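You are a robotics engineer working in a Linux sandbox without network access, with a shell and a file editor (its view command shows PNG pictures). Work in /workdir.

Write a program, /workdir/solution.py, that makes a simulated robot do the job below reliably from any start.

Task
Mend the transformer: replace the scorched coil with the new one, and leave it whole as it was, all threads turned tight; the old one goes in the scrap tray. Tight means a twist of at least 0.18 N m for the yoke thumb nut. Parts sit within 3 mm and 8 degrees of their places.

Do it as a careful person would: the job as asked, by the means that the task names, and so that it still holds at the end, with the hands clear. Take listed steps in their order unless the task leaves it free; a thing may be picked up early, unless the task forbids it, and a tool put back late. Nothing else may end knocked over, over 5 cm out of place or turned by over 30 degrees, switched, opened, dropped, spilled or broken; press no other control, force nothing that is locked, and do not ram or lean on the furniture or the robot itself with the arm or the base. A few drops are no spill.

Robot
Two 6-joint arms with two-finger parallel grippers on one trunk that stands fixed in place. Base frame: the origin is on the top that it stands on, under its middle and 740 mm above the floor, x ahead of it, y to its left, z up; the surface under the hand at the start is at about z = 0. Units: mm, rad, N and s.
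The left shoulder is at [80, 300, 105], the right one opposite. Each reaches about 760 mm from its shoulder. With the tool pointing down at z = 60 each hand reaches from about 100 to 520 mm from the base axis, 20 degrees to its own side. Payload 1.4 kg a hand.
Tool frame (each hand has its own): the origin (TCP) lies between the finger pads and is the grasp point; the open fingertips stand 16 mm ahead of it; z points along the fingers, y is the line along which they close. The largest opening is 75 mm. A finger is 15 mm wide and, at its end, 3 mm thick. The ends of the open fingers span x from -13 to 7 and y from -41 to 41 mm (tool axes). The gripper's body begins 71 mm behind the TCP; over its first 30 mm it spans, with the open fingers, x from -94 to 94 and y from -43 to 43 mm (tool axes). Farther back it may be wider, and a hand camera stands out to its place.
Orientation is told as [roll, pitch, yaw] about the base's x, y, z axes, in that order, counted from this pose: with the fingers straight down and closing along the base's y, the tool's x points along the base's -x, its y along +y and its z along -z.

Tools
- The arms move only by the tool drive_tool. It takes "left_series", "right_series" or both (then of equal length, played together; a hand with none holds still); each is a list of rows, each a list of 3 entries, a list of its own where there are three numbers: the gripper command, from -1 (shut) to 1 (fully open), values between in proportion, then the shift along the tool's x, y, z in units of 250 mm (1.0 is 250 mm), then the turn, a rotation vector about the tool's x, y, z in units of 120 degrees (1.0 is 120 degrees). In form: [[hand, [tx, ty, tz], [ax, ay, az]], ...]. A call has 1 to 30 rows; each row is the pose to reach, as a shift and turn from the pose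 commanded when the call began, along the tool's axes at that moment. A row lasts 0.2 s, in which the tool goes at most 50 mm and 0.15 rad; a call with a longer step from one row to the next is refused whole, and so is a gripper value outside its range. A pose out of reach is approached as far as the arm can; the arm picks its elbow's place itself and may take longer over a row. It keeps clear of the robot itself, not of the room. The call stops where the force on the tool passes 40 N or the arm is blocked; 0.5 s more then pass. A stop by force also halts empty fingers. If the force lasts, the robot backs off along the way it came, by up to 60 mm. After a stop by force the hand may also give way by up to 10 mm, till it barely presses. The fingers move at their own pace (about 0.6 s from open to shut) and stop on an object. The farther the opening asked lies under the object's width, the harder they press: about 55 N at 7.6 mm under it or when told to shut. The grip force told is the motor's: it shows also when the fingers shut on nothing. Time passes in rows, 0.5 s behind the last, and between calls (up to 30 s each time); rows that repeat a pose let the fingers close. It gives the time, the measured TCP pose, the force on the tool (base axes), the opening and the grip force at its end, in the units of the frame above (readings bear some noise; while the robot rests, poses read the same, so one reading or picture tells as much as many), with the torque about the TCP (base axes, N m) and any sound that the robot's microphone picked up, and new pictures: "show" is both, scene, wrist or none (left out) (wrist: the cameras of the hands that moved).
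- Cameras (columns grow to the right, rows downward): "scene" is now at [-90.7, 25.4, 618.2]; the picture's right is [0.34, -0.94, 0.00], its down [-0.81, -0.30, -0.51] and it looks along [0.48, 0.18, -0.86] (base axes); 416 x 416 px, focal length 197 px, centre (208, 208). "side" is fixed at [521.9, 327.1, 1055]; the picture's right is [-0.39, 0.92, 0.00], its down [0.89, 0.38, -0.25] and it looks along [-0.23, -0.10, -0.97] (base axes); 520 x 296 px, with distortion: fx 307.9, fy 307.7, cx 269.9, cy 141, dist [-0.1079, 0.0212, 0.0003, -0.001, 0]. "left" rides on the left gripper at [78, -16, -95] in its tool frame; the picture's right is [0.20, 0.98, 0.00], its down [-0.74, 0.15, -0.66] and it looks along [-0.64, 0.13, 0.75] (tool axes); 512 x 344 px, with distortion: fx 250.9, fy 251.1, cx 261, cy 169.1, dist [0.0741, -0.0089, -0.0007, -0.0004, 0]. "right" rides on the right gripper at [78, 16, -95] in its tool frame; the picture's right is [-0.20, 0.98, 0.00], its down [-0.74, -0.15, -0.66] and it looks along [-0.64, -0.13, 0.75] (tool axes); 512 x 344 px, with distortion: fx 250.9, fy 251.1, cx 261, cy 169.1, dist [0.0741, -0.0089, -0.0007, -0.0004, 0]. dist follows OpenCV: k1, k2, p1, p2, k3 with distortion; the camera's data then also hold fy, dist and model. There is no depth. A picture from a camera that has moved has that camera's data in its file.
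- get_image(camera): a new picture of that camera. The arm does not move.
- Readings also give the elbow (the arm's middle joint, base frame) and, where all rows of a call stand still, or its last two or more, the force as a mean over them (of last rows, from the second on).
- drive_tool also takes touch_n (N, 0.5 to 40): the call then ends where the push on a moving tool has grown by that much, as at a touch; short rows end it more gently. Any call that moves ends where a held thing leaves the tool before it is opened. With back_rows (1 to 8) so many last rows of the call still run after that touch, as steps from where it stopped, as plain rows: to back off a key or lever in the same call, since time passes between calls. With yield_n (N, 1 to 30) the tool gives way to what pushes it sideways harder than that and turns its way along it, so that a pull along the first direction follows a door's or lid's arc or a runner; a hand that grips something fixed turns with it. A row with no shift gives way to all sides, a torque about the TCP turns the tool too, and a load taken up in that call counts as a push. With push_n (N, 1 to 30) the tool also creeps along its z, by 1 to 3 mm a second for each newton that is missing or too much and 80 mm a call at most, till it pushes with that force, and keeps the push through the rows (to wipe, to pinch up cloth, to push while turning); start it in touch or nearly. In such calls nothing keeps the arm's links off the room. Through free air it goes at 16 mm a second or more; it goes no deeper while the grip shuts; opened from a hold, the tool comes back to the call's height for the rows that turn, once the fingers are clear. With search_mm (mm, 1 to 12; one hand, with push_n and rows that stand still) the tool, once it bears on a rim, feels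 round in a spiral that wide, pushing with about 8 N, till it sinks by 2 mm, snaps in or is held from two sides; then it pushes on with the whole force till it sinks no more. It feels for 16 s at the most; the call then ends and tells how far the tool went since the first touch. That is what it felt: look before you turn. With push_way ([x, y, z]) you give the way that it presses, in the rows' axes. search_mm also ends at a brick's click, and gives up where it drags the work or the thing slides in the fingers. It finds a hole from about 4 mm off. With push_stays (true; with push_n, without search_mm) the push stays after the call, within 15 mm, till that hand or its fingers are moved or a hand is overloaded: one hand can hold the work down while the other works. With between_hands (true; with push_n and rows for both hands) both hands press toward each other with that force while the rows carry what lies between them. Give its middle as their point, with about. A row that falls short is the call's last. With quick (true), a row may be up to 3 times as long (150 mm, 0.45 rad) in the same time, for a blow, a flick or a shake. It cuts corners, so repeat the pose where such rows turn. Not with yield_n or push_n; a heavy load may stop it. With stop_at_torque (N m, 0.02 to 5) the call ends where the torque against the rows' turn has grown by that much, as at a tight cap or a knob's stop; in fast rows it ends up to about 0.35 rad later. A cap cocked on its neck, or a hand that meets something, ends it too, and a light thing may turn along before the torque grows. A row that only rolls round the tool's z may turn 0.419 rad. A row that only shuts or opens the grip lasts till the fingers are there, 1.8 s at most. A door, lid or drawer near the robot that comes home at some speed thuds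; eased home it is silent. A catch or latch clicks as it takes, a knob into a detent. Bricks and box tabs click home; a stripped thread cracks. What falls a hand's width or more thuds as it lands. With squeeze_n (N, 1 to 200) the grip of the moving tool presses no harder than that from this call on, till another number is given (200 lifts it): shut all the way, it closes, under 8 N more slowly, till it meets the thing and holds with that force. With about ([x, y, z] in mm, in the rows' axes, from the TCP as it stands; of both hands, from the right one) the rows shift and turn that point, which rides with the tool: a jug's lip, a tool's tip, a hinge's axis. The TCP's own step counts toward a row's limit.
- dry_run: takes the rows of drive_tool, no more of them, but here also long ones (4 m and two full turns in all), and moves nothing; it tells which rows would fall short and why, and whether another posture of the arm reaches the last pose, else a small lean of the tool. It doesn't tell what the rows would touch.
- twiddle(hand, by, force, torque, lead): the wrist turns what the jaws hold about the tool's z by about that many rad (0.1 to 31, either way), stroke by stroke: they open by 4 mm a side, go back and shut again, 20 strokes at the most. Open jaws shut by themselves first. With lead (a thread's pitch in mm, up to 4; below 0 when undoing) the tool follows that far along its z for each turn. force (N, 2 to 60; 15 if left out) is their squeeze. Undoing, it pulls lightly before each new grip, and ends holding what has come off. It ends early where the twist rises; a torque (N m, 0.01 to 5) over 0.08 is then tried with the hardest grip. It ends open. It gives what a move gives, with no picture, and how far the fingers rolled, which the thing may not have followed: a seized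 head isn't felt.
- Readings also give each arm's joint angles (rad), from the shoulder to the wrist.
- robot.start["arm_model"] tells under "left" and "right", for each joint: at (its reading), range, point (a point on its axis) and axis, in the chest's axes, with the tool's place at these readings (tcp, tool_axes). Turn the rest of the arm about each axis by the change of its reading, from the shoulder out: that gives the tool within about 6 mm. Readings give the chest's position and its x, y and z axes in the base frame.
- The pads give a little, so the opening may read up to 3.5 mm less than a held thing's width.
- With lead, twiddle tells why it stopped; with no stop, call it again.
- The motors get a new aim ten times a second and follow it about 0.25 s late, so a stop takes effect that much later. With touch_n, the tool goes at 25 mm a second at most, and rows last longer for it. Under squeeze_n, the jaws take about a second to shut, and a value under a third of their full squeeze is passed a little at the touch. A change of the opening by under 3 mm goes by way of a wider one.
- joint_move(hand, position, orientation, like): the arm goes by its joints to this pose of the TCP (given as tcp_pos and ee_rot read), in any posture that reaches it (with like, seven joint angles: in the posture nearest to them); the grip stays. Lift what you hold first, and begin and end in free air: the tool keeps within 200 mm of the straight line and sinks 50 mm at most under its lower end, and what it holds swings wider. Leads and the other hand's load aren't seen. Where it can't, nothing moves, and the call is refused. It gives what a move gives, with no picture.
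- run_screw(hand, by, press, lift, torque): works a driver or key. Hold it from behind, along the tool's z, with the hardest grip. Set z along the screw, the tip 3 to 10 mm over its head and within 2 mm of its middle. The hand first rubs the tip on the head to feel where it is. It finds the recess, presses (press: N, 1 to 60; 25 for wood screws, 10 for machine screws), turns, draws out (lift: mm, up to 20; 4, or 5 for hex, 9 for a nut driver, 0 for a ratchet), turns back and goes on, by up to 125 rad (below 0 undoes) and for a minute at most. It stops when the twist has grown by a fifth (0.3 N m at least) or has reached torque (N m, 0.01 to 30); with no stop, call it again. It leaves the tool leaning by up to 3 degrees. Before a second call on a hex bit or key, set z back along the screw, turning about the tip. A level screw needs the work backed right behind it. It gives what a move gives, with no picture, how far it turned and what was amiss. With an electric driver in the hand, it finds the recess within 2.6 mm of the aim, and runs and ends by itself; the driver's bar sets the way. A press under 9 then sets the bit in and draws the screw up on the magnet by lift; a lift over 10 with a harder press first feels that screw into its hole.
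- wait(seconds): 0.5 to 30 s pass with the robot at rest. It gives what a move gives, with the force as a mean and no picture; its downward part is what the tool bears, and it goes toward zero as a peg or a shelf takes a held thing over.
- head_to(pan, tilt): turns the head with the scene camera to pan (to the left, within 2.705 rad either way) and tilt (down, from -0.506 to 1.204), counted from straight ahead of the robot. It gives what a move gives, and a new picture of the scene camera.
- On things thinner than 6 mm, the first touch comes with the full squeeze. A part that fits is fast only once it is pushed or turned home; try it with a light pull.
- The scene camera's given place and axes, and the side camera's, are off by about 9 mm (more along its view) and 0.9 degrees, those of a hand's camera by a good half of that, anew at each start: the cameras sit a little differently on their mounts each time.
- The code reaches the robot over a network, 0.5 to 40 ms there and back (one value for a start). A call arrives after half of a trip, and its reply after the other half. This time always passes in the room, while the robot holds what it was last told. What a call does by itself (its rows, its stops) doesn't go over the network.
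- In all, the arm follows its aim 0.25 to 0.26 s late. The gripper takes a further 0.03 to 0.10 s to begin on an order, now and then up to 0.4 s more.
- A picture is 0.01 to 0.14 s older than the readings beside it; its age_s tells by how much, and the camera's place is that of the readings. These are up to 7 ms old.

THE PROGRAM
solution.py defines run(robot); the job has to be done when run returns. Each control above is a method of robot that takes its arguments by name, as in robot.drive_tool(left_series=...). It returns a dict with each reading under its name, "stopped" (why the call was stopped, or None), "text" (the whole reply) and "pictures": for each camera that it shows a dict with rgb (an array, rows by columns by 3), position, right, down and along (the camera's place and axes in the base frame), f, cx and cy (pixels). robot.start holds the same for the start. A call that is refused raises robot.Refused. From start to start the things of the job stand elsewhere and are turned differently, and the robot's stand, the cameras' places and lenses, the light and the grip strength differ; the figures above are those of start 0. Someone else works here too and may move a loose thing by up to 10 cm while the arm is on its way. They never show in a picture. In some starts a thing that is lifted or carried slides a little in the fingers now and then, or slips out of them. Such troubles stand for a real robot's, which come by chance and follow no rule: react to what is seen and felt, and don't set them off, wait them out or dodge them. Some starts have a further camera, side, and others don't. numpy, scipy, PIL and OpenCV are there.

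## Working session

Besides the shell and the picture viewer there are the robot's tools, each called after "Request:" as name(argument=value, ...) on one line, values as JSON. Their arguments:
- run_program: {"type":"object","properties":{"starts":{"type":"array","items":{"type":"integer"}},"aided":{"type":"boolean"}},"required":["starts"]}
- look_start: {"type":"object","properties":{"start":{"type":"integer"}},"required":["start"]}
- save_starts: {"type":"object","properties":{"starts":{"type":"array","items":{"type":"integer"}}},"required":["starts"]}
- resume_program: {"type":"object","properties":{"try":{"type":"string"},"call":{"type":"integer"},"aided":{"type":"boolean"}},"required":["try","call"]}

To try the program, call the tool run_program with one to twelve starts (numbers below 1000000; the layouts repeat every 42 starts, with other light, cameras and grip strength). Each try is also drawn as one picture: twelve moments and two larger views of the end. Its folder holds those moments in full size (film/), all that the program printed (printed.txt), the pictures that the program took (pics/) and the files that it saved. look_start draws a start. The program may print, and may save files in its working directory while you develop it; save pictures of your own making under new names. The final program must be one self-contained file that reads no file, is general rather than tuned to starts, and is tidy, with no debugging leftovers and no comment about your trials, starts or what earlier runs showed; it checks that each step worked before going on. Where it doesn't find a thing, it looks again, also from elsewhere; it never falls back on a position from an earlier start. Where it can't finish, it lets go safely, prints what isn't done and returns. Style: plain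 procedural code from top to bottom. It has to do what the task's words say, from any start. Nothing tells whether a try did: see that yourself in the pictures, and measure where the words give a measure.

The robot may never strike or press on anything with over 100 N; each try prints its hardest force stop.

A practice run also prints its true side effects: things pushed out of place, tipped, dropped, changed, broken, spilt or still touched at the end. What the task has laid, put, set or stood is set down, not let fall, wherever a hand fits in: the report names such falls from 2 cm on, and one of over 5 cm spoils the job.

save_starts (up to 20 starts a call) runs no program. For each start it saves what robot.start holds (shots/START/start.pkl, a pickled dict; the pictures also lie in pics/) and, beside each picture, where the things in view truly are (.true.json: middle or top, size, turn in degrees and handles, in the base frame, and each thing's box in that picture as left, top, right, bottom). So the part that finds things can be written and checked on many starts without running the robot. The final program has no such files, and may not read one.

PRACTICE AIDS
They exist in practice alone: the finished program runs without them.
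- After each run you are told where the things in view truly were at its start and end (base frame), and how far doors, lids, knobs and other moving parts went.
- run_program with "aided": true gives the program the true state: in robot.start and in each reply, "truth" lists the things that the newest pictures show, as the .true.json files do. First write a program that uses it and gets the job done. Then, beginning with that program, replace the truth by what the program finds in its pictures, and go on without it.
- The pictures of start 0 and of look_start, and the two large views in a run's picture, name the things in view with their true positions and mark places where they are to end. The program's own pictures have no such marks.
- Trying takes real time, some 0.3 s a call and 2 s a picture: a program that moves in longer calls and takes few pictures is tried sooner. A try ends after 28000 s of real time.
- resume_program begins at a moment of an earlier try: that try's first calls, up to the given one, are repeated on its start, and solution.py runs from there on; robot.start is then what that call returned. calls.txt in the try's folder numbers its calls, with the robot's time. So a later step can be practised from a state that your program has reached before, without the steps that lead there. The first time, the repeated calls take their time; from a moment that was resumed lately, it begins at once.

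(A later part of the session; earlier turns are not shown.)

```bash
cd /workdir; cat src/d_vision* src/e_arm*
```

```text
# ---------------------------------------------------------------- pictures

def project(view, points):
    """Pixels of points given in the camera's axes."""
    depth = np.maximum(points[..., 2], 1.0)
    x, y = points[..., 0] / depth, points[..., 1] / depth
    k1, k2, p1, p2, k3 = view["dist"]
    r = np.minimum(x * x + y * y, 2.5)
    gain = 1 + r * (k1 + r * (k2 + r * k3))
    return np.stack([view["cx"] + view["f"] * (x * gain + 2 * p1 * x * y + p2 * (r + 2 * x * x)),
                     view["cy"] + view["fy"] * (y * gain + 2 * p2 * x * y + p1 * (r + 2 * y * y))], -1)


def within(view, pixels, rim=0):
    height, width = view["rgb"].shape[:2]
    return np.all((pixels >= rim) & (pixels <= np.array([width, height]) - 1 - rim), axis=-1)


def read(image, pixels):
    pixels = pixels.astype(np.float32)
    return cv2.remap(image, pixels[..., 0], pixels[..., 1], cv2.INTER_LINEAR, borderMode=cv2.BORDER_REPLICATE)


def tones(rgb):
    """Each pixel's brightness, redness and blueness, as logarithms relative to the green bench."""
    log = np.log(cv2.GaussianBlur(rgb, (0, 0), 0.7) + 8)
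    tone = np.stack([log.mean(2), log[..., 0] - log[..., 1], log[..., 2] - log[..., 1]], -1)
    bench = np.array([4.85, -0.29, -0.15])
    for spread in (2.0, 1.3, 1.0):
        near = np.all(np.abs(tone - bench) < np.array([0.4, 0.08, 0.06]) * spread, -1) & (tone[..., 1] < -0.14)
        if near.sum() > 1500:
            bench = np.median(tone[near], 0)
    return (tone - bench).astype(np.float32)


def camera_pose(picture):
    axes = np.array([picture[k] for k in ("right", "down", "along")]).T
    return pose(picture["position"], Rotation.from_matrix(axes).as_matrix())


def make_view(picture):
    """A picture with its lens, its camera's pose and, for each paint, how well each pixel matches it."""
    rgb = picture["rgb"].astype(np.float32)
    tone = tones(rgb)
    likely = np.zeros((METAL + 1,) + rgb.shape[:2], np.float32)
    for paint, (middle, spread) in enumerate(PAINT_TONES):
        off = (((tone - np.float32(middle)) / np.float32(spread)) ** 2).sum(-1)
        likely[paint] = (1 + off / 8) ** -5.5 / np.prod(spread)
    likely /= likely.sum(0)
    likely[METAL] = likely[IRON] + likely[STEEL]
    return {"rgb": rgb, "paint": likely, "camera": camera_pose(picture),
            "f": picture["f"], "fy": picture.get("fy", picture["f"]), "cx": picture["cx"], "cy": picture["cy"],
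            "dist": np.array(picture.get("dist", np.zeros(5)), float)}


# ---------------------------------------------------------------- fitting a shape's outline to a picture

def cast(body, seen, rays):
    """How far along each ray (camera's axes) a shape at the pose `seen` is hit, and which of its solids."""
    normals = (body["planes"][:, :3] @ seen[:3, :3].T).astype(np.float32)
    height = (body["planes"][:, 3] - normals @ seen[:3, 3]).astype(np.float32)
    slope = normals @ rays.T.astype(np.float32)
    slope[np.abs(slope) < 1e-6] = 1e-6
    reach = -height[:, None] / slope
    enter = np.maximum.reduceat(np.where(slope < 0, reach, 0), body["first"])
    leave = np.minimum.reduceat(np.where(slope > 0, reach, np.inf), body["first"])
    enter[enter >= leave] = np.inf
    return enter.min(0), enter.argmin(0)


def outline(view, body, seen, others):
    """The shape's visible outline: points, a way outward from each, and the paints inside and outside."""
    points, along, one, other = (body["edges"][:, k:k + 3] for k in (0, 3, 6, 9))
    look = points - inv(seen)[:3, 3]
    ahead = carry(seen, points)
    keep = ((one * look).sum(1) * (other * look).sum(1) < 0) & (ahead[:, 2] > 20)
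    keep &= within(view, project(view, ahead), 4) & (norm(ahead[:, :2], axis=1) < 1.5 * ahead[:, 2])
    points, ahead, owner = points[keep], ahead[keep], body["owner"][keep]
    outward = np.cross(along[keep], look[keep])
    outward *= (np.sign((outward * (one + other)[keep]).sum(1)) / norm(outward, axis=1))[:, None]
    outward *= ahead[:, 2:] / view["f"]
    rays = np.vstack([carry(seen, points + outward * k) for k in (-2.0, -0.3, 0.8, 2.0)])
    depth, hit = cast(body, seen, rays)
    paint = np.where(np.isfinite(depth), body["paints"][hit], BENCH)
    for other_body, other_seen in others:
        other_depth, other_hit = cast(other_body, other_seen, rays)
        nearer = other_depth < depth
        paint[nearer], depth[nearer], hit[nearer] = other_body["paints"][other_hit[nearer]], other_depth[nearer], -1
    paint, hit, depth = paint.reshape(4, -1), hit.reshape(4, -1), depth.reshape(4, -1)
    keep = (hit[1] == owner) & np.isfinite(depth[1]) & (depth[2] > 0.98)
    keep &= (paint[0] == paint[1]) & (paint[2] == paint[3]) & (paint[1] != paint[2])
    keep &= (paint[1] != OTHER) & (paint[2] != OTHER)
    return points[keep], outward[keep], paint[1][keep], paint[2][keep]


def contrast(maps, inner, outer, at_inner, at_outer):
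    """From -1 to 1: how well the pixels on the two sides of outline points have the paints expected."""
    height, width = maps.shape[1:]

    def lead(pixels):
        x = np.clip(np.rint(pixels[..., 0]).astype(int), 0, width - 1)
        y = np.clip(np.rint(pixels[..., 1]).astype(int), 0, height - 1)
        return maps[inner, y, x] - maps[outer, y, x]
    return (lead(at_inner) - lead(at_outer)) / 2


def rough_fit(view, body, seen, others, spread, levels=(6.0, 4.0, 2.5, 1.5), tries=500):
    """Search poses round `seen`; the columns of `spread` are its likely errors (twists in the shape's axes)."""
    guess, middle, width = seen, np.zeros(spread.shape[1]), np.eye(spread.shape[1])
    for blur in levels:
        maps = np.array([cv2.GaussianBlur(m, (0, 0), blur * 0.7) for m in view["paint"]])
        points, outward, inner, outer = outline(view, body, seen, others)
        if len(points) < 12:
            break
        pick = RANDOM.permutation(len(points))[:220]
        points, outward, inner, outer = points[pick], outward[pick], inner[pick], outer[pick]
        sides = np.vstack([points - outward * (1 + blur / 2), points + outward * (1 + blur / 2)])
        for _ in range(3):
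            draws = middle + RANDOM.normal(size=(tries, len(middle))) @ width.T
            moves = draws @ spread.T
            turned = sides @ Rotation.from_rotvec(moves[:, 3:]).as_matrix().transpose(0, 2, 1)
            pixels = project(view, carry(guess, turned + moves[:, None, :3]))
            match = contrast(maps, inner, outer, pixels[:, :len(points)], pixels[:, len(points):]).mean(1)
            best = draws[np.argsort(0.002 * (draws ** 2).sum(1) - match)[:tries // 16]]
            middle = best.mean(0)
            width = np.linalg.cholesky(np.cov(best.T) * 1.4 + width @ width.T * 0.08)
        seen = guess @ twist(spread @ middle)
    return seen


def measure_edges(view, body, seen, others, reach):
    """For each outline point: the offset of the picture's edge (px), its weight, and its change with a twist."""
    points, outward, inner, outer = outline(view, body, seen, others)
    if len(points) < 8:
        return np.zeros(0), np.zeros(0), np.zeros((0, 6))
    pixels = project(view, carry(seen, points))
    slope = np.stack([project(view, carry(seen, points + 0.01 * e)) - pixels for e in np.eye(3)], 1) / 0.01
    along = np.einsum("nk,nkp->np", np.cross(outward, points - inv(seen)[:3, 3]), slope)
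    normal = along[:, ::-1] * (1, -1) / norm(along, axis=1)[:, None]
    normal *= np.sign((np.einsum("nk,nkp->np", outward, slope) * normal).sum(1))[:, None]
    steps = np.arange(-reach - 1.5, reach + 1.6, 0.5)
    line = pixels[:, None] + normal[:, None] * steps[None, :, None]
    beside = normal[:, None, ::-1] * (1, -1)
    colours = sum(read(view["rgb"], line + beside * k) for k in (-1, 0, 1)) / 3
    steep = norm(colours[:, 4:] - colours[:, :-4], axis=2)
    line, steps = line[:, 3:-3], steps[3:-3]
    before, here, after = steep[:, :-2], steep[:, 1:-1], steep[:, 2:]
    fits = contrast(view["paint"], inner[:, None], outer[:, None], line - 2.5 * normal[:, None],
                    line + 2.5 * normal[:, None])
    merit = np.where((here >= before) & (here > after), here / (here + 25) * np.clip(fits + 0.15, 0, 0.8), 0)
    rows, best = np.arange(len(points)), (merit * np.exp(-(steps / reach) ** 2)).argmax(1)
    before, here, after = before[rows, best], here[rows, best], after[rows, best]
    offset = steps[best] + 0.25 * np.clip((before - after) / np.minimum(before - 2 * here + after, -1e-3), -1, 1)
    shift = np.einsum("nkp,np->nk", slope, normal)
    return offset, merit[rows, best] / 0.6, np.c_[shift, np.cross(points, shift)]


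def measure_dots(view, body, seen, others, reach):
    """The same for the dark dots on a shape's top, which are sought along its x. Their offsets count in 6 px."""
    offset, merit, change = [], [], []
    window = np.mgrid[-2 * reach - 4:2 * reach + 4.1:0.25, -5:5.1:0.25, 0:1][..., 0].transpose(1, 2, 0)
    for dot in body["dots"]:
        ahead, pixels = carry(seen, dot), project(view, carry(seen, dot + window))
        hidden = any(cast(*other, ahead[None])[0] < 0.99 for other in others + [(body, seen)])
        if hidden or not within(view, pixels).all():
            continue
        patch = cv2.GaussianBlur(np.log(read(view["rgb"], pixels).mean(2) + 8), (0, 0), 4)
        xx, yy, xy = (cv2.Sobel(patch, -1, *order)[16:-16, 14:-14] for order in ((2, 0), (0, 2), (1, 1)))
        darkness = 4 * np.sqrt(np.maximum(xx * yy - xy ** 2, 0)) * (xx > 0)
        pixel = project(view, ahead)
        slope = np.array([project(view, carry(seen, dot + 0.01 * e)) - pixel for e in np.eye(3)]).T / 0.06
        offset += list((pixels[16:-16, 14:-14].reshape(-1, 2)[darkness.argmax()] - pixel) / 6)
        merit += [250 * (darkness.max() > 0.04)] * 2
        change += list(np.c_[slope, np.cross(dot, slope)])
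    return np.array(offset), np.array(merit), np.reshape(change, (-1, 6))


def fine_fit(view, body, seen, others, spread, guess=None, reaches=(5, 4, 3, 2, 2)):
    """Refine a pose on the picture's edges. Gives it, the share of the outline found, and its information."""
    guess = seen if guess is None else guess
    amount = np.linalg.pinv(spread) @ twist_of(inv(guess) @ seen)
    for reach in reaches:
        edges = measure_edges(view, body, seen, others, reach)
        if not len(edges[0]):
            return seen, 0.0, np.zeros((6, 6))
        offset, merit, change = map(np.concatenate, zip(edges, measure_dots(view, body, seen, others, reach)))
        step, slope = np.zeros(len(amount)), change @ spread
        for _ in range(4):
            miss = offset - slope @ step
            weight = 0.6 * merit / (1 + (miss / (0.3 * reach)) ** 2) ** 2
            step = np.linalg.solve(slope.T * weight @ slope + np.eye(len(step)), slope.T * weight @ offset - amount)
        amount = amount + step
        seen = guess @ twist(spread @ amount)
    found = np.mean(np.minimum(merit * 3, 1) * (np.abs(miss) < 1.0))
    return seen, found, change.T * weight @ change


def match(view, body, seen, others):
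    """From 0 to 1: how well the picture has the shape's paints where they would show, and the bench round them."""
    ahead = carry(seen, body["edges"][::5, :3])
    ways = ahead[:, :2] / np.maximum(ahead[:, 2:], 20)
    steps = np.linspace(-0.12, 1.12, 26)
    rays = np.stack(np.meshgrid(steps, steps), -1).reshape(-1, 2) * np.ptp(ways, axis=0) + ways.min(0)
    rays = np.c_[rays, np.ones(len(rays))]
    depth, hit = cast(body, seen, rays)
    paint, pixels = np.where(np.isfinite(depth), body["paints"][hit], BENCH), project(view, rays)
    shown = within(view, pixels) & (norm(rays, axis=1) < 1.8)
    for other_body, other_seen in others:
        shown &= cast(other_body, other_seen, rays)[0] >= depth
    if shown[paint != BENCH].sum() < 0.45 * (paint != BENCH).sum():
        return 0.0
    shown &= (paint != OTHER) & (paint != HOLE)
    paint, (x, y) = paint[shown], np.rint(pixels[shown]).astype(int).T
    counts, likely = np.bincount(paint, minlength=1), np.bincount(paint, view["paint"][paint, y, x], minlength=1)
    weights = np.minimum(counts, 40) / max(1, np.minimum(counts, 40).sum())
    return np.exp(weights @ np.log(likely / np.maximum(counts, 1) + 0.03)) if len(paint) > 40 else 0.0


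# ---------------------------------------------------------------- the arms

JOINTS = [0, 1, 3, 4, 5, 6]
TRAIL = np.array([4, 6, 8, 5, 3, 6]) / 1000  # how far friction makes each joint trail its command, rad
SAFE_HEIGHT = 138.0
WRIST = np.array([-44.0, 0.0, -135.0])
# The outermost points of the open hand, in tool axes: fingertips, fingers, their bases and the camera.
HAND = np.array([(x, side * y, z) for side in (-1, 1) for x, y, z in (
    (7, 42, 16), (-13, 42, 16), (-35, 52, -20), (8, 62, -50), (-45, 62, -50), (-96, 62, -50), (-94, 20, -62),
    (55, 20, -103), (98, 30, -85))], float)


def make_arms(robot):
    left, right = make_arm(robot, "left"), make_arm(robot, "right")
    left["mate"], right["mate"] = right, left
    return [left, right]


def make_arm(robot, name):
    """An arm's model and state. "pose" is where the tool truly is, "aim" its command as the robot reckons."""
    start = robot.start
    model, chest = start["arm_model"][name], np.array(start["chest position"])
    axes = np.array(model["axis"])[JOINTS]
    arm = {"robot": robot, "name": name, "range": np.array(model["range"])[JOINTS],
           "at": np.array(model["at"])[JOINTS], "points": np.array(model["point"])[JOINTS] + chest,
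           "axes": axes / norm(axes, axis=1)[:, None],
           "tool": pose(model["tcp"] + chest, Rotation.from_matrix(np.array(model["tool_axes"]).T).as_matrix()),
           "offset": np.zeros(6), "sag": np.zeros(6), "grip": 1.0, "load": None, "views": [], "tried": [],
           "mate": None, "in_the_way": False,
           "landmark": None, "anchor": None, "doubt": np.diag(np.square([0.01, 0.015, 0.015, 0.03, 0.03, 0.04])),
           "crowding": np.zeros(CELLS.shape[:3], np.float32)}
    take_reading(arm, start)
    arm["aim"] = arm["read"]
    arm["mount"] = inv(arm["read"]) @ camera_pose(start["pictures"][name])
    arm["base"] = arm["points"][0] * (1, 1, 0)
    return arm


def forward(arm, joints):
    """The tool's pose at these joint angles, how it moves with each of them, and where the elbow is."""
    m, points, axes = np.eye(4), [], []
    for point, axis, angle in zip(arm["points"], arm["axes"], joints - arm["at"]):
        points.append(carry(m, point))
        axes.append(m[:3, :3] @ axis)
        spin = turn(axis * angle)
        m = m @ pose(point - spin @ point, spin)
    m = m @ arm["tool"]
    return m, np.c_[np.cross(axes, m[:3, 3] - points), axes].T, points[2]


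def solve(arm, target, joints):
    """The joint angles near `joints` that come closest to this pose, and by how much they miss it."""
    for _ in range(20):
        m, slope, _ = forward(arm, joints)
        miss = np.r_[target[:3, 3] - m[:3, 3], 200 * cv2.Rodrigues(target[:3, :3] @ m[:3, :3].T)[0][:, 0]]
        if norm(miss) < 0.02:
            break
        slope[3:] *= 200
        step = np.linalg.solve(slope.T @ slope + 10 * np.eye(6), slope.T @ miss)
        joints = joints + step * min(1, 0.5 / np.abs(step).max())
    return joints, norm(miss)


def azimuth(arm, place):
    way = place[:3, 3] - arm["base"]
    return np.arctan2(way[1], way[0])


def radius(arm, place):
    return norm(place[:2, 3] - arm["base"][:2])


def posture(arm, target):
    """The joint readings, elbow up, at which the tool truly has this pose, and their room to the joints' ends."""
    way = azimuth(arm, target)
    roll = wrap(yaw_of(target[:3, :3] @ DOWN_AXES) - way) * -np.sign(arm["axes"][5] @ arm["tool"][:3, 2])
    joints, miss = solve(arm, target, np.array([way * arm["axes"][0, 2], 0.3, 1.3, 1.3, 1.57, roll]))
    joints = joints - arm["offset"]
    room = min(*(joints - arm["range"][:, 0]), *(arm["range"][:, 1] - joints), joints[1] + 0.8, 2.6 - joints[2])
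    return joints, room if miss < 0.1 else -1.0


def leeway(arm, target):
    """How far a pose is within reach, in rad. The hand has to stay clear of the arm's base and of the trunk, and
    the elbow may not stick out far to the side, where there may be a wall."""
    joints, room = posture(arm, target)
    as_read, _, elbow = forward(arm, joints)
    points = np.vstack([carry(target, HAND), carry(as_read, HAND)])
    from_base = norm(points - arm["base"] - np.outer(np.minimum(points[:, 2], 105), UP), axis=1).min()
    from_trunk = np.hypot(points[:, 0] - np.interp(points[:, 2], (115, 170), (0, -60)), points[:, 1]).min()
    sticking_out = (abs(elbow[1]) - abs(arm["base"][1])) * (joints[1] < 0)
    return min(room, (from_base - 74) / 400, (from_trunk - 43) / 400, (87 - sticking_out) / 400)


def in_reach(arm, *targets):
    return all(leeway(arm, target) > 0.03 for target in targets)


def take_reading(arm, reply):
    name = arm["name"]
    axes = Rotation.from_euler("xyz", reply[name + "_ee_rot"]).as_matrix() @ DOWN_AXES
    arm["read"] = pose(reply[name + "_tcp_pos"], axes)
    arm["joints"] = solve(arm, arm["read"], np.array(reply[name + "_joint angles"])[JOINTS])[0]
    arm["pose"] = forward(arm, arm["joints"] + arm["offset"])[0]
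    arm["force"], arm["torque"] = np.array(reply[name + "_contact_force"]), np.array(reply[name + "_torque"])
    arm["gap"], arm["stopped"] = reply[name + "_finger_gap"], reply.get("stopped")
    arm["elbow"] = np.array(reply[name + "_elbow"])
    if "commanded pose is now" in reply["text"]:
        arm["aim"] = arm["read"]
    elif "out of reach" in reply["text"]:
        arm["aim"], arm["stopped"] = forward(arm, arm["joints"] + arm["sag"])[0], "it can't get there"
    if "would meet the other arm" in reply["text"]:
        arm["mate"]["in_the_way"] = True


def series(arm, aims):
    """A row for each of these commanded poses, as the argument that the robot takes."""
    steps = [twist_of(inv(arm["aim"]) @ aim) for aim in aims]
    return {arm["name"] + "_series": [[arm["grip"], (step[:3] / 250).tolist(), (step[3:] / (2 * np.pi / 3)).tolist()]
                                      for step in steps]}


def drive(arm, aims, gap=None, show="none", **options):
    """Play a row for each of these commanded poses."""
    if gap is not None:
        arm["grip"] = gap / 37.5 - 1
    try:
        reply = arm["robot"].drive_tool(**series(arm, aims), show=show, **options)
    except arm["robot"].Refused as refusal:
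        raise Setback(f"a move was refused: {refusal}") from refusal
    arm["aim"] = aims[-1]
    take_reading(arm, reply)
    if arm["load"] and arm["gap"] < arm["load"]["thing"]["width"] - 10:
        load, arm["load"] = arm["load"], None
        load["thing"].update(place=arm["pose"] @ load["in_hand"], missing=True, fallen=True)
        arm["sag"] = load["sag"]
        raise Setback(f"the {load['thing']['name']} slipped out of the fingers")
    return reply


def set_gap(arm, gap):
    drive(arm, [arm["aim"]], min(gap, 75))


def lead(arm, postures):
    """Commands for a run of joint readings, each joint led by as much as it is going to trail."""
    last, way, aims = arm["joints"], np.zeros(6), []
    for joints in postures:
        way = np.clip(way + (joints - last) / 0.003, -1, 1)
        command = np.clip(joints + arm["sag"] + TRAIL * way, arm["range"][:, 0] + 0.003, arm["range"][:, 1] - 0.003)
        aims.append(forward(arm, command)[0])
        last = joints
    return aims


def between(one, other, share):
    return one @ twist(twist_of(inv(one) @ other) * share)


def row_count(one, other, step, spin):
    way = twist_of(inv(one) @ other)
    return max(1, int(np.ceil(max(norm(way[:3]) / step, norm(way[3:]) / spin))))


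def rows_through(arm, postures):
    """Commands that lead through these joint readings in steps of the length allowed."""
    aims, last = [], arm["aim"]
    for aim in lead(arm, postures):
        count = row_count(last, aim, 48, 0.145)
        aims += [between(last, aim, (k + 1) / count) for k in range(count)]
        last = aim
    return aims


def follow(arm, postures, rest=1, free=True):
    """Run through these joint readings. In free air, learn from where the arm ends how much it sags."""
    aims = rows_through(arm, postures)
    aims += aims[-1:] * rest
    for first in range(0, len(aims), 30):
        drive(arm, aims[first:first + 30])
        if arm["stopped"]:
            raise Setback(f"the {arm['name']} arm was stopped: {arm['stopped']}")
    short = norm((forward(arm, postures[-1])[0] - arm["read"])[:3, 3])
    if free and short > (10 if norm(arm["force"]) > 15 else 30):
        if norm(arm["force"]) < 8:
            arm["aim"] = forward(arm, arm["joints"] + arm["sag"])[0]
        raise Setback(f"the {arm['name']} arm hasn't got to its goal")
    if free:
        arm["sag"] = np.clip(arm["sag"] + 0.4 * np.clip(postures[-1] - arm["joints"], -0.03, 0.03), -0.05, 0.05)


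def gripping(height, yaw, tilt=0.0):
    """The tool's pose on an upright thing, its pads upright too; `tilt` points the fingers forward."""
    return pose(UP * (height + 2 * tilt), turn(UP * yaw) @ DOWN_AXES @ turn((0, -tilt, 0)))


def backed(hand, length):
    """The tool's pose drawn back along its fingers."""
    return hand @ pose(-UP * length)


def leaned(arm, place, lean):
    """The same pose with the fingers leaning away from the arm's base."""
    return pose(place[:3, 3], turn(heading(azimuth(arm, place) - np.pi / 2) * lean) @ place[:3, :3])


def eased(arm, place):
    """The same pose, leaned as little as it takes to bring it into reach."""
    for lean in np.arange(0, 0.9, 0.015):
        if posture(arm, leaned(arm, place, lean))[1] > 0.015:
            return leaned(arm, place, lean)
    return place


def move(arm, target, step=10.0, free=True):
    """Go straight to a true pose."""
    count = max(2, row_count(arm["pose"], target, step, 0.1))
    postures = [posture(arm, eased(arm, between(arm["pose"], target, (k + 1) / count)))[0] for k in range(count)]
    if np.abs(np.diff([arm["joints"]] + postures, axis=0)).max() > 0.6:
        raise Setback(f"the {arm['name']} arm has no straight way to its goal")
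    follow(arm, postures, free=free)


def touch_down(arm, target, press=5.0, farthest=20.0):
    """Lower the hand till something bears it, with about `press` N; `target` is where that is expected."""
    depth = press
    move(arm, lifted(target, -depth), 5, free=False)
    while arm["pose"][2, 3] - target[2, 3] + depth < press - 1 and depth < farthest:
        depth += 3
        move(arm, lifted(target, -depth), 5, free=False)


def relax(arm):
    """Command the pose that the arm has, so that it presses on nothing."""
    drive(arm, rows_through(arm, [arm["joints"]]))


# ---------------------------------------------------------------- keeping clear of the room

CELL, LEVEL = 10.0, 30.0
CELLS = np.mgrid[0:300:LEVEL, -300:900:CELL, -900:900:CELL].transpose(1, 2, 3, 0)[..., [1, 2, 0]]


def update_map(arm, things):
    """How crowded the space is with unknown things, from 0 to 1. What the camera has seen the bench through is
    free, and so is all above it."""
    free = (norm(CELLS[..., :2] - arm["base"][:2], axis=-1) < 150) & (CELLS[..., 2] > 60)
    for view in arm["views"]:
        ahead = carry(inv(view["camera"]), CELLS)
        pixels = project(view, ahead)
        shown = within(view, pixels) & (norm(ahead[..., :2], axis=-1) < 1.5 * ahead[..., 2])
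        bench = cv2.erode(cv2.blur(view["paint"][BENCH], (3, 3)), np.ones((3, 3))) > 0.6
        free[shown] |= bench[tuple(np.rint(pixels[shown]).astype(int).T[::-1])]
    free = np.logical_or.accumulate(free)
    homes = [(thing["body"], thing["home"]) for thing in things.values() if "home" in thing]
    for body, place in surroundings(things) + homes:
        over = np.all(np.abs(carry(inv(place), CELLS[0])[..., :2]) < body["size"][:2] + 8, axis=-1)
        free[:, over] = True
    mate = arm["mate"]
    links = [np.linspace(mate["elbow"], end, 7) for end in (mate["base"], carry(mate["pose"], WRIST))]
    for point in np.vstack(links + [carry(mate["pose"], HAND)]):
        free &= ((CELLS - point) ** 2).sum(-1) > 55 ** 2
    arm["crowding"] = np.array([0.7 * cv2.GaussianBlur(level, (0, 0), 1.5) + 0.3 * cv2.GaussianBlur(level, (0, 0), 4.5)
                                for level in np.float32(~free)])


def crowding(arm, points):
    cells = ((points - CELLS[0, 0, 0] + (CELL / 2, CELL / 2, -10)) / (CELL, CELL, LEVEL)).astype(int)[:, [2, 0, 1]]
    return arm["crowding"][tuple(np.clip(cells, 0, np.array(CELLS.shape[:3]) - 1).T)]


def hand_points(arm, hand):
    """The outermost points of the hand and of the wrist's housing, with the tool at this pose."""
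    wrist = pose(carry(hand, WRIST))
    outward = heading(azimuth(arm, wrist))
    return np.vstack([carry(hand, HAND), wrist[:3, 3] + outward * 60, wrist[:3, 3] + outward * 95])


def underside(arm, hand):
    """The height of the lowest point of the hand and its load."""
    load, low = arm["load"], carry(hand, HAND)[:, 2].min()
    return min(low, lowest(load["thing"]["body"], hand @ load["in_hand"])) if load else low


def aloft(arm, place, farthest=np.inf):
    """A pose above `place` that is clear of the things on the bench: leaned, drawn in or righted as that takes."""
    way = azimuth(arm, place)
    righted = [pose(place[:3, 3]) @ gripping(0, yaw) for yaw in (yaw_of(place[:3, :3] @ DOWN_AXES), way)]
    for hand in [place] + righted * int(place[2, 2] > -0.85):
        for lean in np.arange(0, 0.9, 0.05):
            drawn_in = max(0, radius(arm, place) - farthest, 400 * (lean - 0.4))
            above = leaned(arm, pose(-heading(way) * drawn_in) @ hand, lean)
            above = lifted(above, max(0, SAFE_HEIGHT - underside(arm, above)))
            if in_reach(arm, above):
                return above
    return lifted(place, max(0, SAFE_HEIGHT - underside(arm, place)))


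def route(arm, stations):
    """Joint readings that lead through these poses."""
    postures, joints, place = [], arm["joints"], arm["pose"]
    for station in stations:
        goal = posture(arm, station)[0]
        count = max(row_count(place, station, 35, 0.13), int(np.abs(goal - joints).max() / 0.13) + 1)
        postures += [joints + (goal - joints) * (k + 1) / count for k in range(count)]
        joints, place = goal, station
    return postures


def admitted(arm, above, target):
    """Whether the robot, which keeps clear of itself by a wide margin, lets the tool come to a pose from `above`."""
    if min(leeway(arm, above), leeway(arm, target)) > 0.08:
        return True
    postures = route(arm, [aloft(arm, arm["pose"]), aloft(arm, above), above, target])
    aims = lead(arm, postures[::-1 - len(postures) // 30][::-1])
    try:
        text = arm["robot"].dry_run(**series(arm, aims))["text"]
        log('   dry', show(target @ pose(axes=DOWN_AXES)), text[:150])
        return "fall short" not in text
    except arm["robot"].Refused:
        return False


def travel(arm, target):
    """Go up, round the arm's base as far drawn in as the room asks, and down to a true pose."""
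    def cost(postures):
        hands = [forward(arm, joints + arm["offset"])[0] for joints in postures]
        return 0.02 * len(hands) + np.sum([crowding(arm, hand_points(arm, hand)).sum() ** 2 for hand in hands])

    if posture(arm, target)[1] < -0.3:
        raise Setback(f"the {arm['name']} arm doesn't reach its goal")
    up, down, routes = [aloft(arm, arm["pose"])], [aloft(arm, target)], []
    for farthest in (None, 300, 230, 180, 140):
        detour = [aloft(arm, place, farthest) for place in (arm["pose"], target)] if farthest else []
        routes.append(route(arm, [station for station in up + detour + down if in_reach(arm, station)] + [target]))
    follow(arm, min(routes, key=cost), rest=2)
```

```bash
cd /workdir; cat src/f_look*
```

```text
# ---------------------------------------------------------------- finding things with a hand's camera

HAND_DOUBT = np.array([3, 3, 3, 0.012, 0.012, 0.012])  # how far a hand may be from where it is believed to be
PLANE = np.mgrid[-300:900:5, -900:900:5, 0:1].transpose(1, 2, 3, 0)[:, :, 0].astype(float)


def place_camera(arm, view):
    """Note where the camera was for this picture, by what is now known of the arm, and what it held before it."""
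    view["hand"] = forward(arm, view["joints"] + arm["offset"])[0]
    view["camera"] = view["hand"] @ arm["mount"]
    view["fingers"] = [(fingers(round(view["gap"]), 1.5), inv(arm["mount"]))]
    return view


def look(arm):
    view = make_view(drive(arm, [arm["aim"]], show="wrist")["pictures"][arm["name"]])
    view.update(joints=arm["joints"], gap=arm["gap"])
    return place_camera(arm, view)


def in_the_way(view, others):
    back = inv(view["camera"])
    return view["fingers"] + [(body, back @ place) for body, place in others]


def hand_spread(view, place, hand):
    """How the likely errors of the hand's pose show as twists of a thing at this place."""
    return adjoint(inv(place) @ view["hand"] @ pose((-20, 0, -50))) * hand


def locate(view, body, guess, own, hand, others):
    """Fit a shape near `guess`, given the likely errors of its own pose and of the hand's."""
    spread = np.c_[np.diag(own), hand_spread(view, guess, hand)]
    spread = np.linalg.cholesky(spread @ spread.T + 1e-10 * np.eye(6))
    guess, others = inv(view["camera"]) @ guess, in_the_way(view, others)
    seen, found, information = fine_fit(view, body, rough_fit(view, body, guess, others, spread), others, spread, guess)
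    return view["camera"] @ seen, found, information


def patches(view, thing):
    """The places over the bench where the picture has most of a thing's paints."""
    ahead = carry(inv(view["camera"]), PLANE + UP * thing["mark"][2])
    pixels = project(view, ahead)
    shown = within(view, pixels) & (norm(ahead[..., :2], axis=-1) < 1.5 * ahead[..., 2])
    share = cv2.GaussianBlur(read(view["paint"][thing["paints"]].sum(0), pixels) * shown, (0, 0), thing["spot"] / 5)
    peaks = (share == cv2.dilate(share, np.ones((7, 7)))) & (share > 0.04)
    return PLANE[peaks][np.argsort(-share[peaks])[:8]]


def spot(things, view, thing, doubt):
    """Search a whole picture for a thing that stands upright on the bench. Gives how sure that is, and the fit."""
    body, others = body_of(things, thing), surroundings(things, thing)
    back, hiding = inv(view["camera"]), in_the_way(view, others)
    own = np.r_[[thing["spot"] / 3 + 3] * 2, 0, 0, 0, 0.15]
    guesses = [flat(*patch, yaw) @ pose(np.multiply(thing["mark"], (-1, -1, 0))) for patch in patches(view, thing)
               for yaw in np.arange(0, 2 * np.pi / thing["turns"] - 0.01, np.pi / 9)]
    guesses.sort(key=lambda guess: -match(view, body, back @ guess, hiding))
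    guesses = guesses[:3] + [guess @ flat(0, 0, 0, np.pi) for guess in guesses[:1] if thing["turns"] == 1]
    best = (0.0, None, None)
    for guess in guesses + [flat(*last[:2, 3], 0, yaw_of(last)) for last in [thing["place"]] if last is not None]:
        place, found, information = locate(view, body, guess, own, HAND_DOUBT * doubt, others)
        shown = within(view, project(view, carry(back @ place, body["edges"][:, :3]))).mean()
        sure = found * match(view, body, back @ place, hiding) * (1 + shown) / 2
        log('   spot', thing['name'], show(place), round(found, 2), round(sure, 2))
        if sure > best[0] and abs(lowest(body, place)) < 6 * doubt and lean_of(place) < 0.15:
            best = (sure, place, information)
    return best


def calibrate_camera(arm, views):
    """Find how the camera sits on its mount, from the outline of the open fingers."""
    guess, spread = inv(arm["mount"]), adjoint(arm["mount"]) * (3, 3, 6, 0.005, 0.005, 0.005)
    fits = []
    for view in views:
        body = fingers(round(view["gap"], 1))
        fits.append(fine_fit(view, body, rough_fit(view, body, guess, [], spread), [], spread, guess))
    best = sorted(fits, key=lambda fit: -fit[1])[:3]
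    log('fingers', np.array([f[1] for f in fits]), six(twist_of(best[0][0] @ arm['mount'])))
    if best[1][1] > 0.5:
        arm["mount"] = inv(guess @ twist(np.median([twist_of(inv(guess) @ fit[0]) for fit in best], axis=0)))


def learn_offsets(arm, view, place, information):
    """Refine the joints' reading errors from where the arm's landmark is seen: one step of a Kalman filter.
    Its state is those errors and the landmark's x, y and yaw. Gives the landmark's corrected place."""
    if arm["anchor"] is None:
        arm["anchor"] = flat(place[0, 3], place[1, 3], 0, yaw_of(place))
        arm["doubt"] = block_diag(arm["doubt"][:6, :6], np.diag(np.square([50, 50, 0.3])))
    anchor, tcp, from_hand = arm["anchor"], view["hand"][:3, 3], inv(view["hand"]) @ place
    error = anchor @ inv(place)
    miss = np.r_[carry(error, tcp) - tcp, turn_of(error[:3, :3])]
    slope = np.c_[forward(arm, view["joints"] + arm["offset"])[1], -np.eye(6)[:, :2],
                  -np.r_[np.cross(UP, tcp - anchor[:3, 3]), UP]]
    lever = adjoint(pose(-tcp) @ place)
    noise = np.diag(np.square([0.8] * 3 + [0.006] * 3)) + 4 * lever @ inv(information + 1e-3 * np.eye(6)) @ lever.T
    doubt = arm["doubt"] + np.diag(np.square([0.0005] * 6 + [0.1, 0.1, 0.001]))
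    weight = inv(slope @ doubt @ slope.T + noise)
    if miss @ weight @ miss > 60:
        arm["anchor"] = None
        return place
    step = doubt @ slope.T @ weight @ miss
    arm["doubt"] = doubt - doubt @ slope.T @ weight @ slope @ doubt
    arm["offset"] = arm["offset"] + step[:6]
    arm["anchor"] = flat(anchor[0, 3] + step[6], anchor[1, 3] + step[7], 0, yaw_of(anchor) + step[8])
    arm["pose"] = forward(arm, arm["joints"] + arm["offset"])[0]
    return place_camera(arm, view)["hand"] @ from_hand


def follow_load(things, arm, view):
    """Correct by a picture how the hand's load sits in the fingers, in which it may slide and swivel."""
    load, others = arm["load"], in_the_way(view, surroundings(things))
    body, first, last = load["thing"]["body"], inv(arm["mount"]) @ load["seized"], inv(arm["mount"]) @ load["in_hand"]
    spread = adjoint(inv(load["seized"])) * (1.2, 0.7, 4, 0.012, 0.05, 0.012)
    seen, found, _ = fine_fit(view, body, rough_fit(view, body, last, others, spread), others, spread, first)
    log('  load', round(found, 2), 'slid', six(twist_of(arm['mount'] @ seen @ inv(load["seized"]))))
    if found > 0.45:
        load["in_hand"] = arm["mount"] @ seen


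def watch(things, arm, thing, doubt=1.0):
    """Take a picture, and correct by it the place of this thing, unless it is hidden, and of the hand's load."""
    view, load = look(arm), arm["load"]
    thing = things["transformer"] if mounted(thing) else thing
    body, others = body_of(things, thing), surroundings(things, thing)
    held = [(load["thing"]["body"], arm["pose"] @ load["in_hand"])] if load else []
    fits = []
    for width in (doubt, 2.5):
        own = np.array([1, 1, 0, 0, 0, 0.5 / body["size"][0]]) * width ** 2 + np.repeat((thing["fallen"], 0), 3)
        if not fits or fits[0][1] < 0.72:
            fits.append(locate(view, body, thing["place"], own, HAND_DOUBT * width, others + held))
    place, found, information = max(fits, key=lambda fit: fit[1])
    log('  watch', thing['name'], round(found, 2), show(place), arm['offset'] * 1000)
    shown = [(body, place)]
    if not information.any():
        return view
    if found < 0.52 or place[2, 3] > 25 and not thing["fallen"]:
        overlay(view, shown, 'lost')
        thing["missing"] = True
        thing["fallen"] |= "rests" in thing and arm["landmark"] == "transformer"
        raise Setback(f"the {thing['name']} isn't where it was")
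    thing["place"] = place
    if load:
        follow_load(things, arm, view)
        shown.append((load['thing']['body'], arm["pose"] @ load["in_hand"]))
        log('     on thing', six(twist_of(inv(place) @ arm["pose"] @ load["in_hand"])))
    overlay(view, shown, 'watch')
    if thing["name"] == arm["landmark"] and not thing["fallen"] and not (load and load["thing"]["name"] == "yoke"):
        place = learn_offsets(arm, view, place, information)
    thing["place"] = place if thing["name"] == "transformer" else settled(thing, place)
    return view


def seen_on_seat(things, view, part, rise):
    """Where a part shows on the transformer, counted from its seat; None if it isn't seated at about this rise."""
    seat = things["transformer"]["place"] @ part["seat"]
    place, found, _ = locate(view, part["body"], lifted(seat, rise), (1.5, 1.5, 2.5, 0.02, 0.02, 0.03),
                             np.zeros(6), surroundings(things, part))
    on = inv(seat) @ place
    log('  on seat', part['name'], round(found, 2), six(twist_of(on)))
    seated = found > 0.5 and norm(on[:2, 3]) < 3 and abs(on[2, 3] - rise) < 3 and lean_of(on) < 0.07
    return on if seated else None


def note_seated(things, arm, part, doubt):
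    """Look whether a loose part is on its leg or its studs, and note it there if so."""
    try:
        view = watch(things, arm, things["transformer"], doubt)
    except Setback:
        things["transformer"]["missing"] = False  # the part may lie across it and hide it
        return False
    for rise in (THREAD, 1.5) if "thread" in part else (0.0,):
        on = seen_on_seat(things, view, part, rise)
        if on is not None:
            play = flat(on[0, 3], on[1, 3], 0, yaw_of(on)) if part["turns"] == 4 else np.eye(4)
            part.update(place=None, rise=rise, play=play, missing=False, fallen=False)
            return True
    return False


# ---------------------------------------------------------------- finding a part that may lie anyhow

def skin(body, count=240):
    """Points spread over a shape's surface, with their normals and paints."""
    points, paints = [], []
    for axes in Rotation.random(60, RANDOM).as_matrix():
        seen = pose((0, 0, 2000), axes)
        rays = np.c_[RANDOM.uniform(-1, 1, (300, 2)) * norm(body["size"]) / 2000, np.ones(300)]
        depth, hit = cast(body, seen, rays)
        points += list(carry(inv(seen), (rays * depth[:, None])[np.isfinite(depth)]))
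        paints += list(body["paints"][hit[np.isfinite(depth)]])
    pick = RANDOM.permutation(len(points))[:count]
    points, alone = np.array(points)[pick], [(body, np.eye(4))]
    normals = np.array([clearance(alone, points + 0.01 * e) - clearance(alone, points) for e in np.eye(3)]).T
    return points, normals / norm(normals, axis=1)[:, None], np.array(paints)[pick]


def surprises(arm, view, room):
    """On a coarse grid of pixels: how much better each paint explains the picture than the known things do, and
    the depth of those things."""
    height, width = view["rgb"].shape[:2]
    pixels = np.mgrid[0:height:2, 0:width:2].transpose(1, 2, 0)[..., ::-1].astype(float)
    lens = np.array([[view["f"], 0, view["cx"]], [0, view["fy"], view["cy"]], [0, 0, 1]])
    ways = cv2.undistortPoints(pixels.reshape(-1, 1, 2), lens, view["dist"])[:, 0]
    rays = np.c_[ways, np.ones(len(ways))]
    depth = view["camera"][2, 3] / np.maximum(-rays @ view["camera"][2, :3], 0.05)
    paint = np.where(crowding(arm, carry(view["camera"], rays * depth[:, None])) < 0.6, BENCH, OTHER)
    for body, seen in in_the_way(view, room):
        reach, hit = cast(body, seen, rays)
        paint, depth = np.where(reach < depth, body["paints"][hit], paint), np.minimum(reach, depth)
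    paint, likely = paint.reshape(pixels.shape[:2]), view["paint"][:, ::2, ::2]
    expected = np.array([cv2.dilate(np.uint8(paint == k), np.ones((5, 5))) for k in range(METAL + 1)])
    gains = np.float32(0.8 * likely + 0.2 - 1.2 * (likely * expected).sum(0))
    gains = np.where(expected[OTHER], gains * 0.4 - 0.25, gains)
    return np.array([cv2.GaussianBlur(gain, (0, 0), 1) for gain in gains]), depth.reshape(paint.shape)


def gain_at(view, gains, depth, paints, points):
    """The gain of a paint at the pixel of each point, or 0 where it is hidden; and its depth."""
    ahead = carry(inv(view["camera"]), points)
    pixels = project(view, ahead)
    shown = within(view, pixels, 1) & (np.abs(ahead[..., :2]).max(-1) < 1.5 * ahead[..., 2])
    x, y = np.moveaxis(np.rint(pixels / 2 * shown[..., None]).astype(int), -1, 0)
    return gains[paints, y, x] * (shown & (ahead[..., 2] < depth[y, x] + 6)), np.maximum(ahead[..., 2], 20)


def likely_poses(arm, views, part, room):
    """For each way in which a part may rest, the pose that covers most of what the known things don't explain."""
    sights = [(view, *surprises(arm, view, room)) for view in views]
    skins = {roll: skin(looks(part, rolled(part, roll))) for roll in part["rests"]}

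    def merit(states, roll):
        """A state is the part's middle, its roll beyond `roll`, its pitch and its yaw."""
        points, normals, paints = skins[roll]
        axes = Rotation.from_euler("xyz", states[:, 3:] + (roll, 0, 0)).as_matrix().transpose(0, 2, 1)
        places, total = (points - UP * part["middle"]) @ axes + states[:, None, :3], 0
        for view, gains, depth in sights:
            gain, ahead = gain_at(view, gains, depth, paints, places)
            facing = np.maximum(((normals @ axes) * (view["camera"][:3, 3] - places)).sum(-1), 0)
            total = total + (np.where(places[..., 2] < -5, -1, gain) * facing / ahead ** 3).sum(1)
        return total * np.exp(-0.3 * (states[:, 3:5] ** 2).sum(1))

    cells = np.vstack([PLANE[norm(PLANE - arm["base"], axis=-1) < 580] + UP * z for z in range(10, 130, 15)])
    votes = sum(gain_at(view, gains[part["paints"]].max(0)[None], depth, 0, cells)[0] for view, gains, depth in sights)
    best = np.argsort(-votes)[:20000]
    best = best[(votes[best] > 0.1) & ((cells[best, 2] < 30) | (clearance(room, cells[best]) < part["spot"] + 10))]
    steps, poses = np.r_[1, 1, 1, part["sway"] / part["body"]["size"][[1, 0]], 1 / part["body"]["size"][0]], []
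    for roll in part["rests"] if len(best) else ():
        middles = cells[RANDOM.choice(best, 3000, p=votes[best] ** 4 / np.sum(votes[best] ** 4))]
        states = np.c_[middles, RANDOM.normal(0, 0.15 * part["sway"], (3000, 2)), RANDOM.uniform(0, 2 * np.pi, 3000)]
        states = states[np.argsort(-merit(states, roll))[:20]]
        for size in np.geomspace(9, 1, 24):
            moves = RANDOM.normal(size=(20, 20, 6)) * steps * size * np.linspace(0, 1, 20)[:, None, None]
            merits = merit((states + moves).reshape(-1, 6), roll).reshape(20, 20)
            states = (states + moves)[merits.argmax(0), np.arange(20)]
        state = states[merits.max(0).argmax()]
        poses.append(pose(state[:3], Rotation.from_euler("xyz", state[3:] + (roll, 0, 0)).as_matrix())
                     @ pose(-UP * part["middle"]))
        log('   likely', round(roll, 1), show(poses[-1]), round(merits.max() * 1000, 2))
    return poses


def likeness(view, body, place, room):
    """How well a shape's outline fits the picture, at the best of some small shifts."""
    seen, shifts = inv(view["camera"]) @ place, np.mgrid[-7:8, -7:8].T.reshape(-1, 1, 2)
    points, outward, inner, outer = outline(view, body, seen, in_the_way(view, room))
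    sides = [project(view, carry(seen, points + outward * k)) + shifts for k in (-1.5, 1.5)]
    return contrast(view["paint"], inner, outer, *sides).sum(1).max() / max(len(points), 20)


def fit_all(views, part, place, room):
    """Fit a part to several pictures at once. Gives how sure that is, and its pose."""
    body = looks(part, place)
    for doubt in (3, 1.5):
        own, weights, pull = np.r_[1, 1, 1, 0.6 / body["size"][[1, 0, 0]]] * doubt, 0, 0
        for view in views:
            seen, found, information = locate(view, body, place, own, HAND_DOUBT, room)
            spread = hand_spread(view, place, HAND_DOUBT * 0.6)
            weight = found * inv(4 * inv(information + 1e-3 * np.eye(6)) + spread @ spread.T)
            weights, pull = weights + weight, pull + weight @ twist_of(inv(place) @ seen)
        place = place @ twist(np.linalg.solve(weights + np.diag(0.1 / own ** 2), pull))
    sure = []
    for view in views:
        seen, found, _ = locate(view, body, place, np.zeros(6), HAND_DOUBT * 0.7, room)
        sure.append(found * match(view, body, inv(view["camera"]) @ seen, in_the_way(view, room)))
    log('   fit', part['name'], show(place), np.array(sure))
    return sum(sure) / (np.count_nonzero(sure) + 0.5), place


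def unravel(things, arm, views, part):
    """The pose of a part that may lie anyhow, and how sure it is."""
    room, fits = surroundings(things, part), [(0.0, None)]
    for place in likely_poses(arm, views, part, room):
        body, middle = looks(part, place), pose(carry(place, UP * part["middle"]))
        guesses = [turned @ inv(middle) @ place for turned in turnings(middle, 24)]
        guess = max(guesses, key=lambda guess: sum(likeness(view, body, guess, room) for view in views))
        fits.append(fit_all(views, part, guess, room))
    return max(fits, key=lambda fit: fit[0])


# ---------------------------------------------------------------- looking round

def lookout(arm, way, yaw):
    """A pose as close to the arm's base as can be, from which the camera overlooks the bench."""
    for reach in range(140, 240, 10):
        hand = leaned(arm, pose(arm["base"] + heading(way) * reach) @ gripping(165, yaw), 0.15)
        if in_reach(arm, hand):
            break
    return aloft(arm, hand)


def draw_in(arm):
    """Bring the hand close to the arm's base. While the room is unknown, the fingers are nearly shut for that."""
    grip = arm["grip"]
    if not arm["views"]:
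        set_gap(arm, 10)
    travel(arm, lookout(arm, azimuth(arm, arm["pose"]), yaw_of(arm["pose"][:3, :3] @ DOWN_AXES)))
    arm["grip"] = grip


def withdraw(arm):
    travel(arm, lookout(arm, 0, 0))


def give_way(arm):
    """Draw the hand in, and turn the arm away from the other one as far as the room is known to be free."""
    draw_in(arm)
    ways = np.sign(arm["base"][1]) * np.array([0.9, 0.6, 0.3] if arm["views"] else [])
    asides = [lookout(arm, way, way) for way in ways]
    asides = [aside for aside in asides if crowding(arm, hand_points(arm, aside)).sum() < 1]
    travel(arm, asides[0] if asides else lookout(arm, 0, 0))


def sweep(arm):
    """Draw the hand in, and take pictures of the bench all round the arm."""
    inward, views = -np.sign(arm["base"][1]), []
    draw_in(arm)
    for way, yaw in ((0.3, -1.2), (0.3, -0.45), (0.3, 0.3), (0.9, 0.9), (1.3, 1.6)):
        travel(arm, lookout(arm, way * inward, yaw * inward))
        views.append(look(arm))
    if not arm["views"]:
        calibrate_camera(arm, views)
    arm["views"] += views
    return views


def viewpoint(things, arm, point, side, near):
    """A free pose from which the camera looks at a point from this side; if `near`, as low as the room allows."""
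    room, way, choices = surroundings(things), azimuth(arm, pose(point)), []
    for height in (point[2] + 40, point[2] + 75, 165) if near else (165,):
        for drawn_in in range(0, 400, 40):
            ground = point * (1, 1, 0) - heading(way + side) * 0.35 * (height - point[2]) - heading(way) * drawn_in
            hand = pose(ground) @ gripping(height, way + side)
            hand = aloft(arm, hand) if height >= 165 else hand
            cramped = np.clip(1 - clearance(room, carry(hand, HAND)) / 35, 0, 2).sum() * (height < 165)
            crowded = crowding(arm, hand_points(arm, hand)).sum()
            if crowded < 3 and radius(arm, hand) > 120 and in_reach(arm, hand) and not behind_trunk(arm, hand):
                choices.append((crowded + 5 * cramped + height / 100 + drawn_in / 60
                                + max(0, radius(arm, hand) - 350) / 40, hand))
    return min(choices, key=lambda choice: choice[0], default=(0, lookout(arm, way, way + side)))[1]


def look_at(things, arm, point, near=False):
    """Pictures of a point from three sides."""
    arm["grip"], views = 1.0, []
    for side in (0, 1.2, -1.2) + RANDOM.uniform(-0.25, 0.25, 3):
        travel(arm, viewpoint(things, arm, point, side, near))
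        views.append(look(arm))
    return views


def examine(things, arm, part, views):
    """Look in these pictures for a part that may lie anyhow, and then make sure of it from close by."""
    sure, place = unravel(things, arm, views, part)
    log('unravel far', part['name'], round(sure, 2), place is not None and show(place))
    if sure > 0.12:
        views = look_at(things, arm, carry(place, UP * part["middle"]), "thread" in part)
        sure, place = unravel(things, arm, views, part)
        log('unravel near', part['name'], round(sure, 2), place is not None and show(place))
    if place is not None: [overlay(v, [(looks(part, place), place)], 'fall%d' % k) for k, v in enumerate(views)]
    if sure > 0.25:
        part.update(place=settled(part, place), missing=False)
    return sure > 0.25


def pick_out(things, arm, thing, views):
    """Look for a thing in these pictures of the arm, and note its place. Tells whether it was found."""
    views = [place_camera(arm, view) for view in views]
    if thing["fallen"]:
        return examine(things, arm, thing, views)
    sightings = [(*spot(things, view, thing, 2 if arm["landmark"] else 4), view) for view in views]
    sure, place, information, view = max(sightings, key=lambda sighting: sighting[0])
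    log('pick out', thing['name'], arm['name'], np.array([s[0] for s in sightings]), place is not None and show(place))
    if place is not None: overlay(view, [(body_of(things, thing), place)], 'spot_' + thing['name'][:4].strip())
    if sure < 0.25:
        return False
    if arm["landmark"] in (None, thing["name"]):
        arm.update(landmark=thing["name"], anchor=None)
        place = learn_offsets(arm, view, place, information)
    thing.update(place=settled(thing, place), missing=False)
    thing.setdefault("home", thing["place"])
    return True


def refresh(things, arm):
    for view in arm["views"]:
        place_camera(arm, view)
    update_map(arm, things)


def search(things, arms, thing):
    """Look for a thing all over the bench, with one arm after the other."""
    for arm in arms:
        views = sweep(arm)
        refresh(things, arm)
        found = pick_out(things, arm, thing, views)
        refresh(things, arm)
        withdraw(arm)
        if found:
            return
    thing["fallen"] = "rests" in thing and thing["place"] is not None
    raise Setback(f"the {thing['name']} is nowhere to be seen")


def survey(things, arms):
    """Find the things, put the arm that is nearer to the transformer first, and learn its reading errors."""
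    core = things["transformer"]
    search(things, arms, core)
    arms.sort(key=lambda arm: radius(arm, core["place"]))
    arm = arms[0]
    if arm["landmark"] is None:
        search(things, [arm], core)
    for along, yaw in ((0, 0), (70, 1.2), (-70, -1.2)):
        over = core["place"] @ pose((along, 0, 0))
        yaw += azimuth(arm, over) + RANDOM.uniform(-0.25, 0.25)
        travel(arm, aloft(arm, flat(*(over[:2, 3] - 25 * heading(yaw)[:2])) @ gripping(165, yaw)))
        if along == 0 and not pick_out(things, arm, core, [look(arm)]):
            raise Setback("the transformer isn't where it was")
        arm["views"].append(watch(things, arm, core, 2.5))
    for name in ("tray", "new coil"):
        if not pick_out(things, arm, things[name], arm["views"]):
            withdraw(arm)
            search(things, arms[::-1], things[name])
    refresh(things, arm)
```

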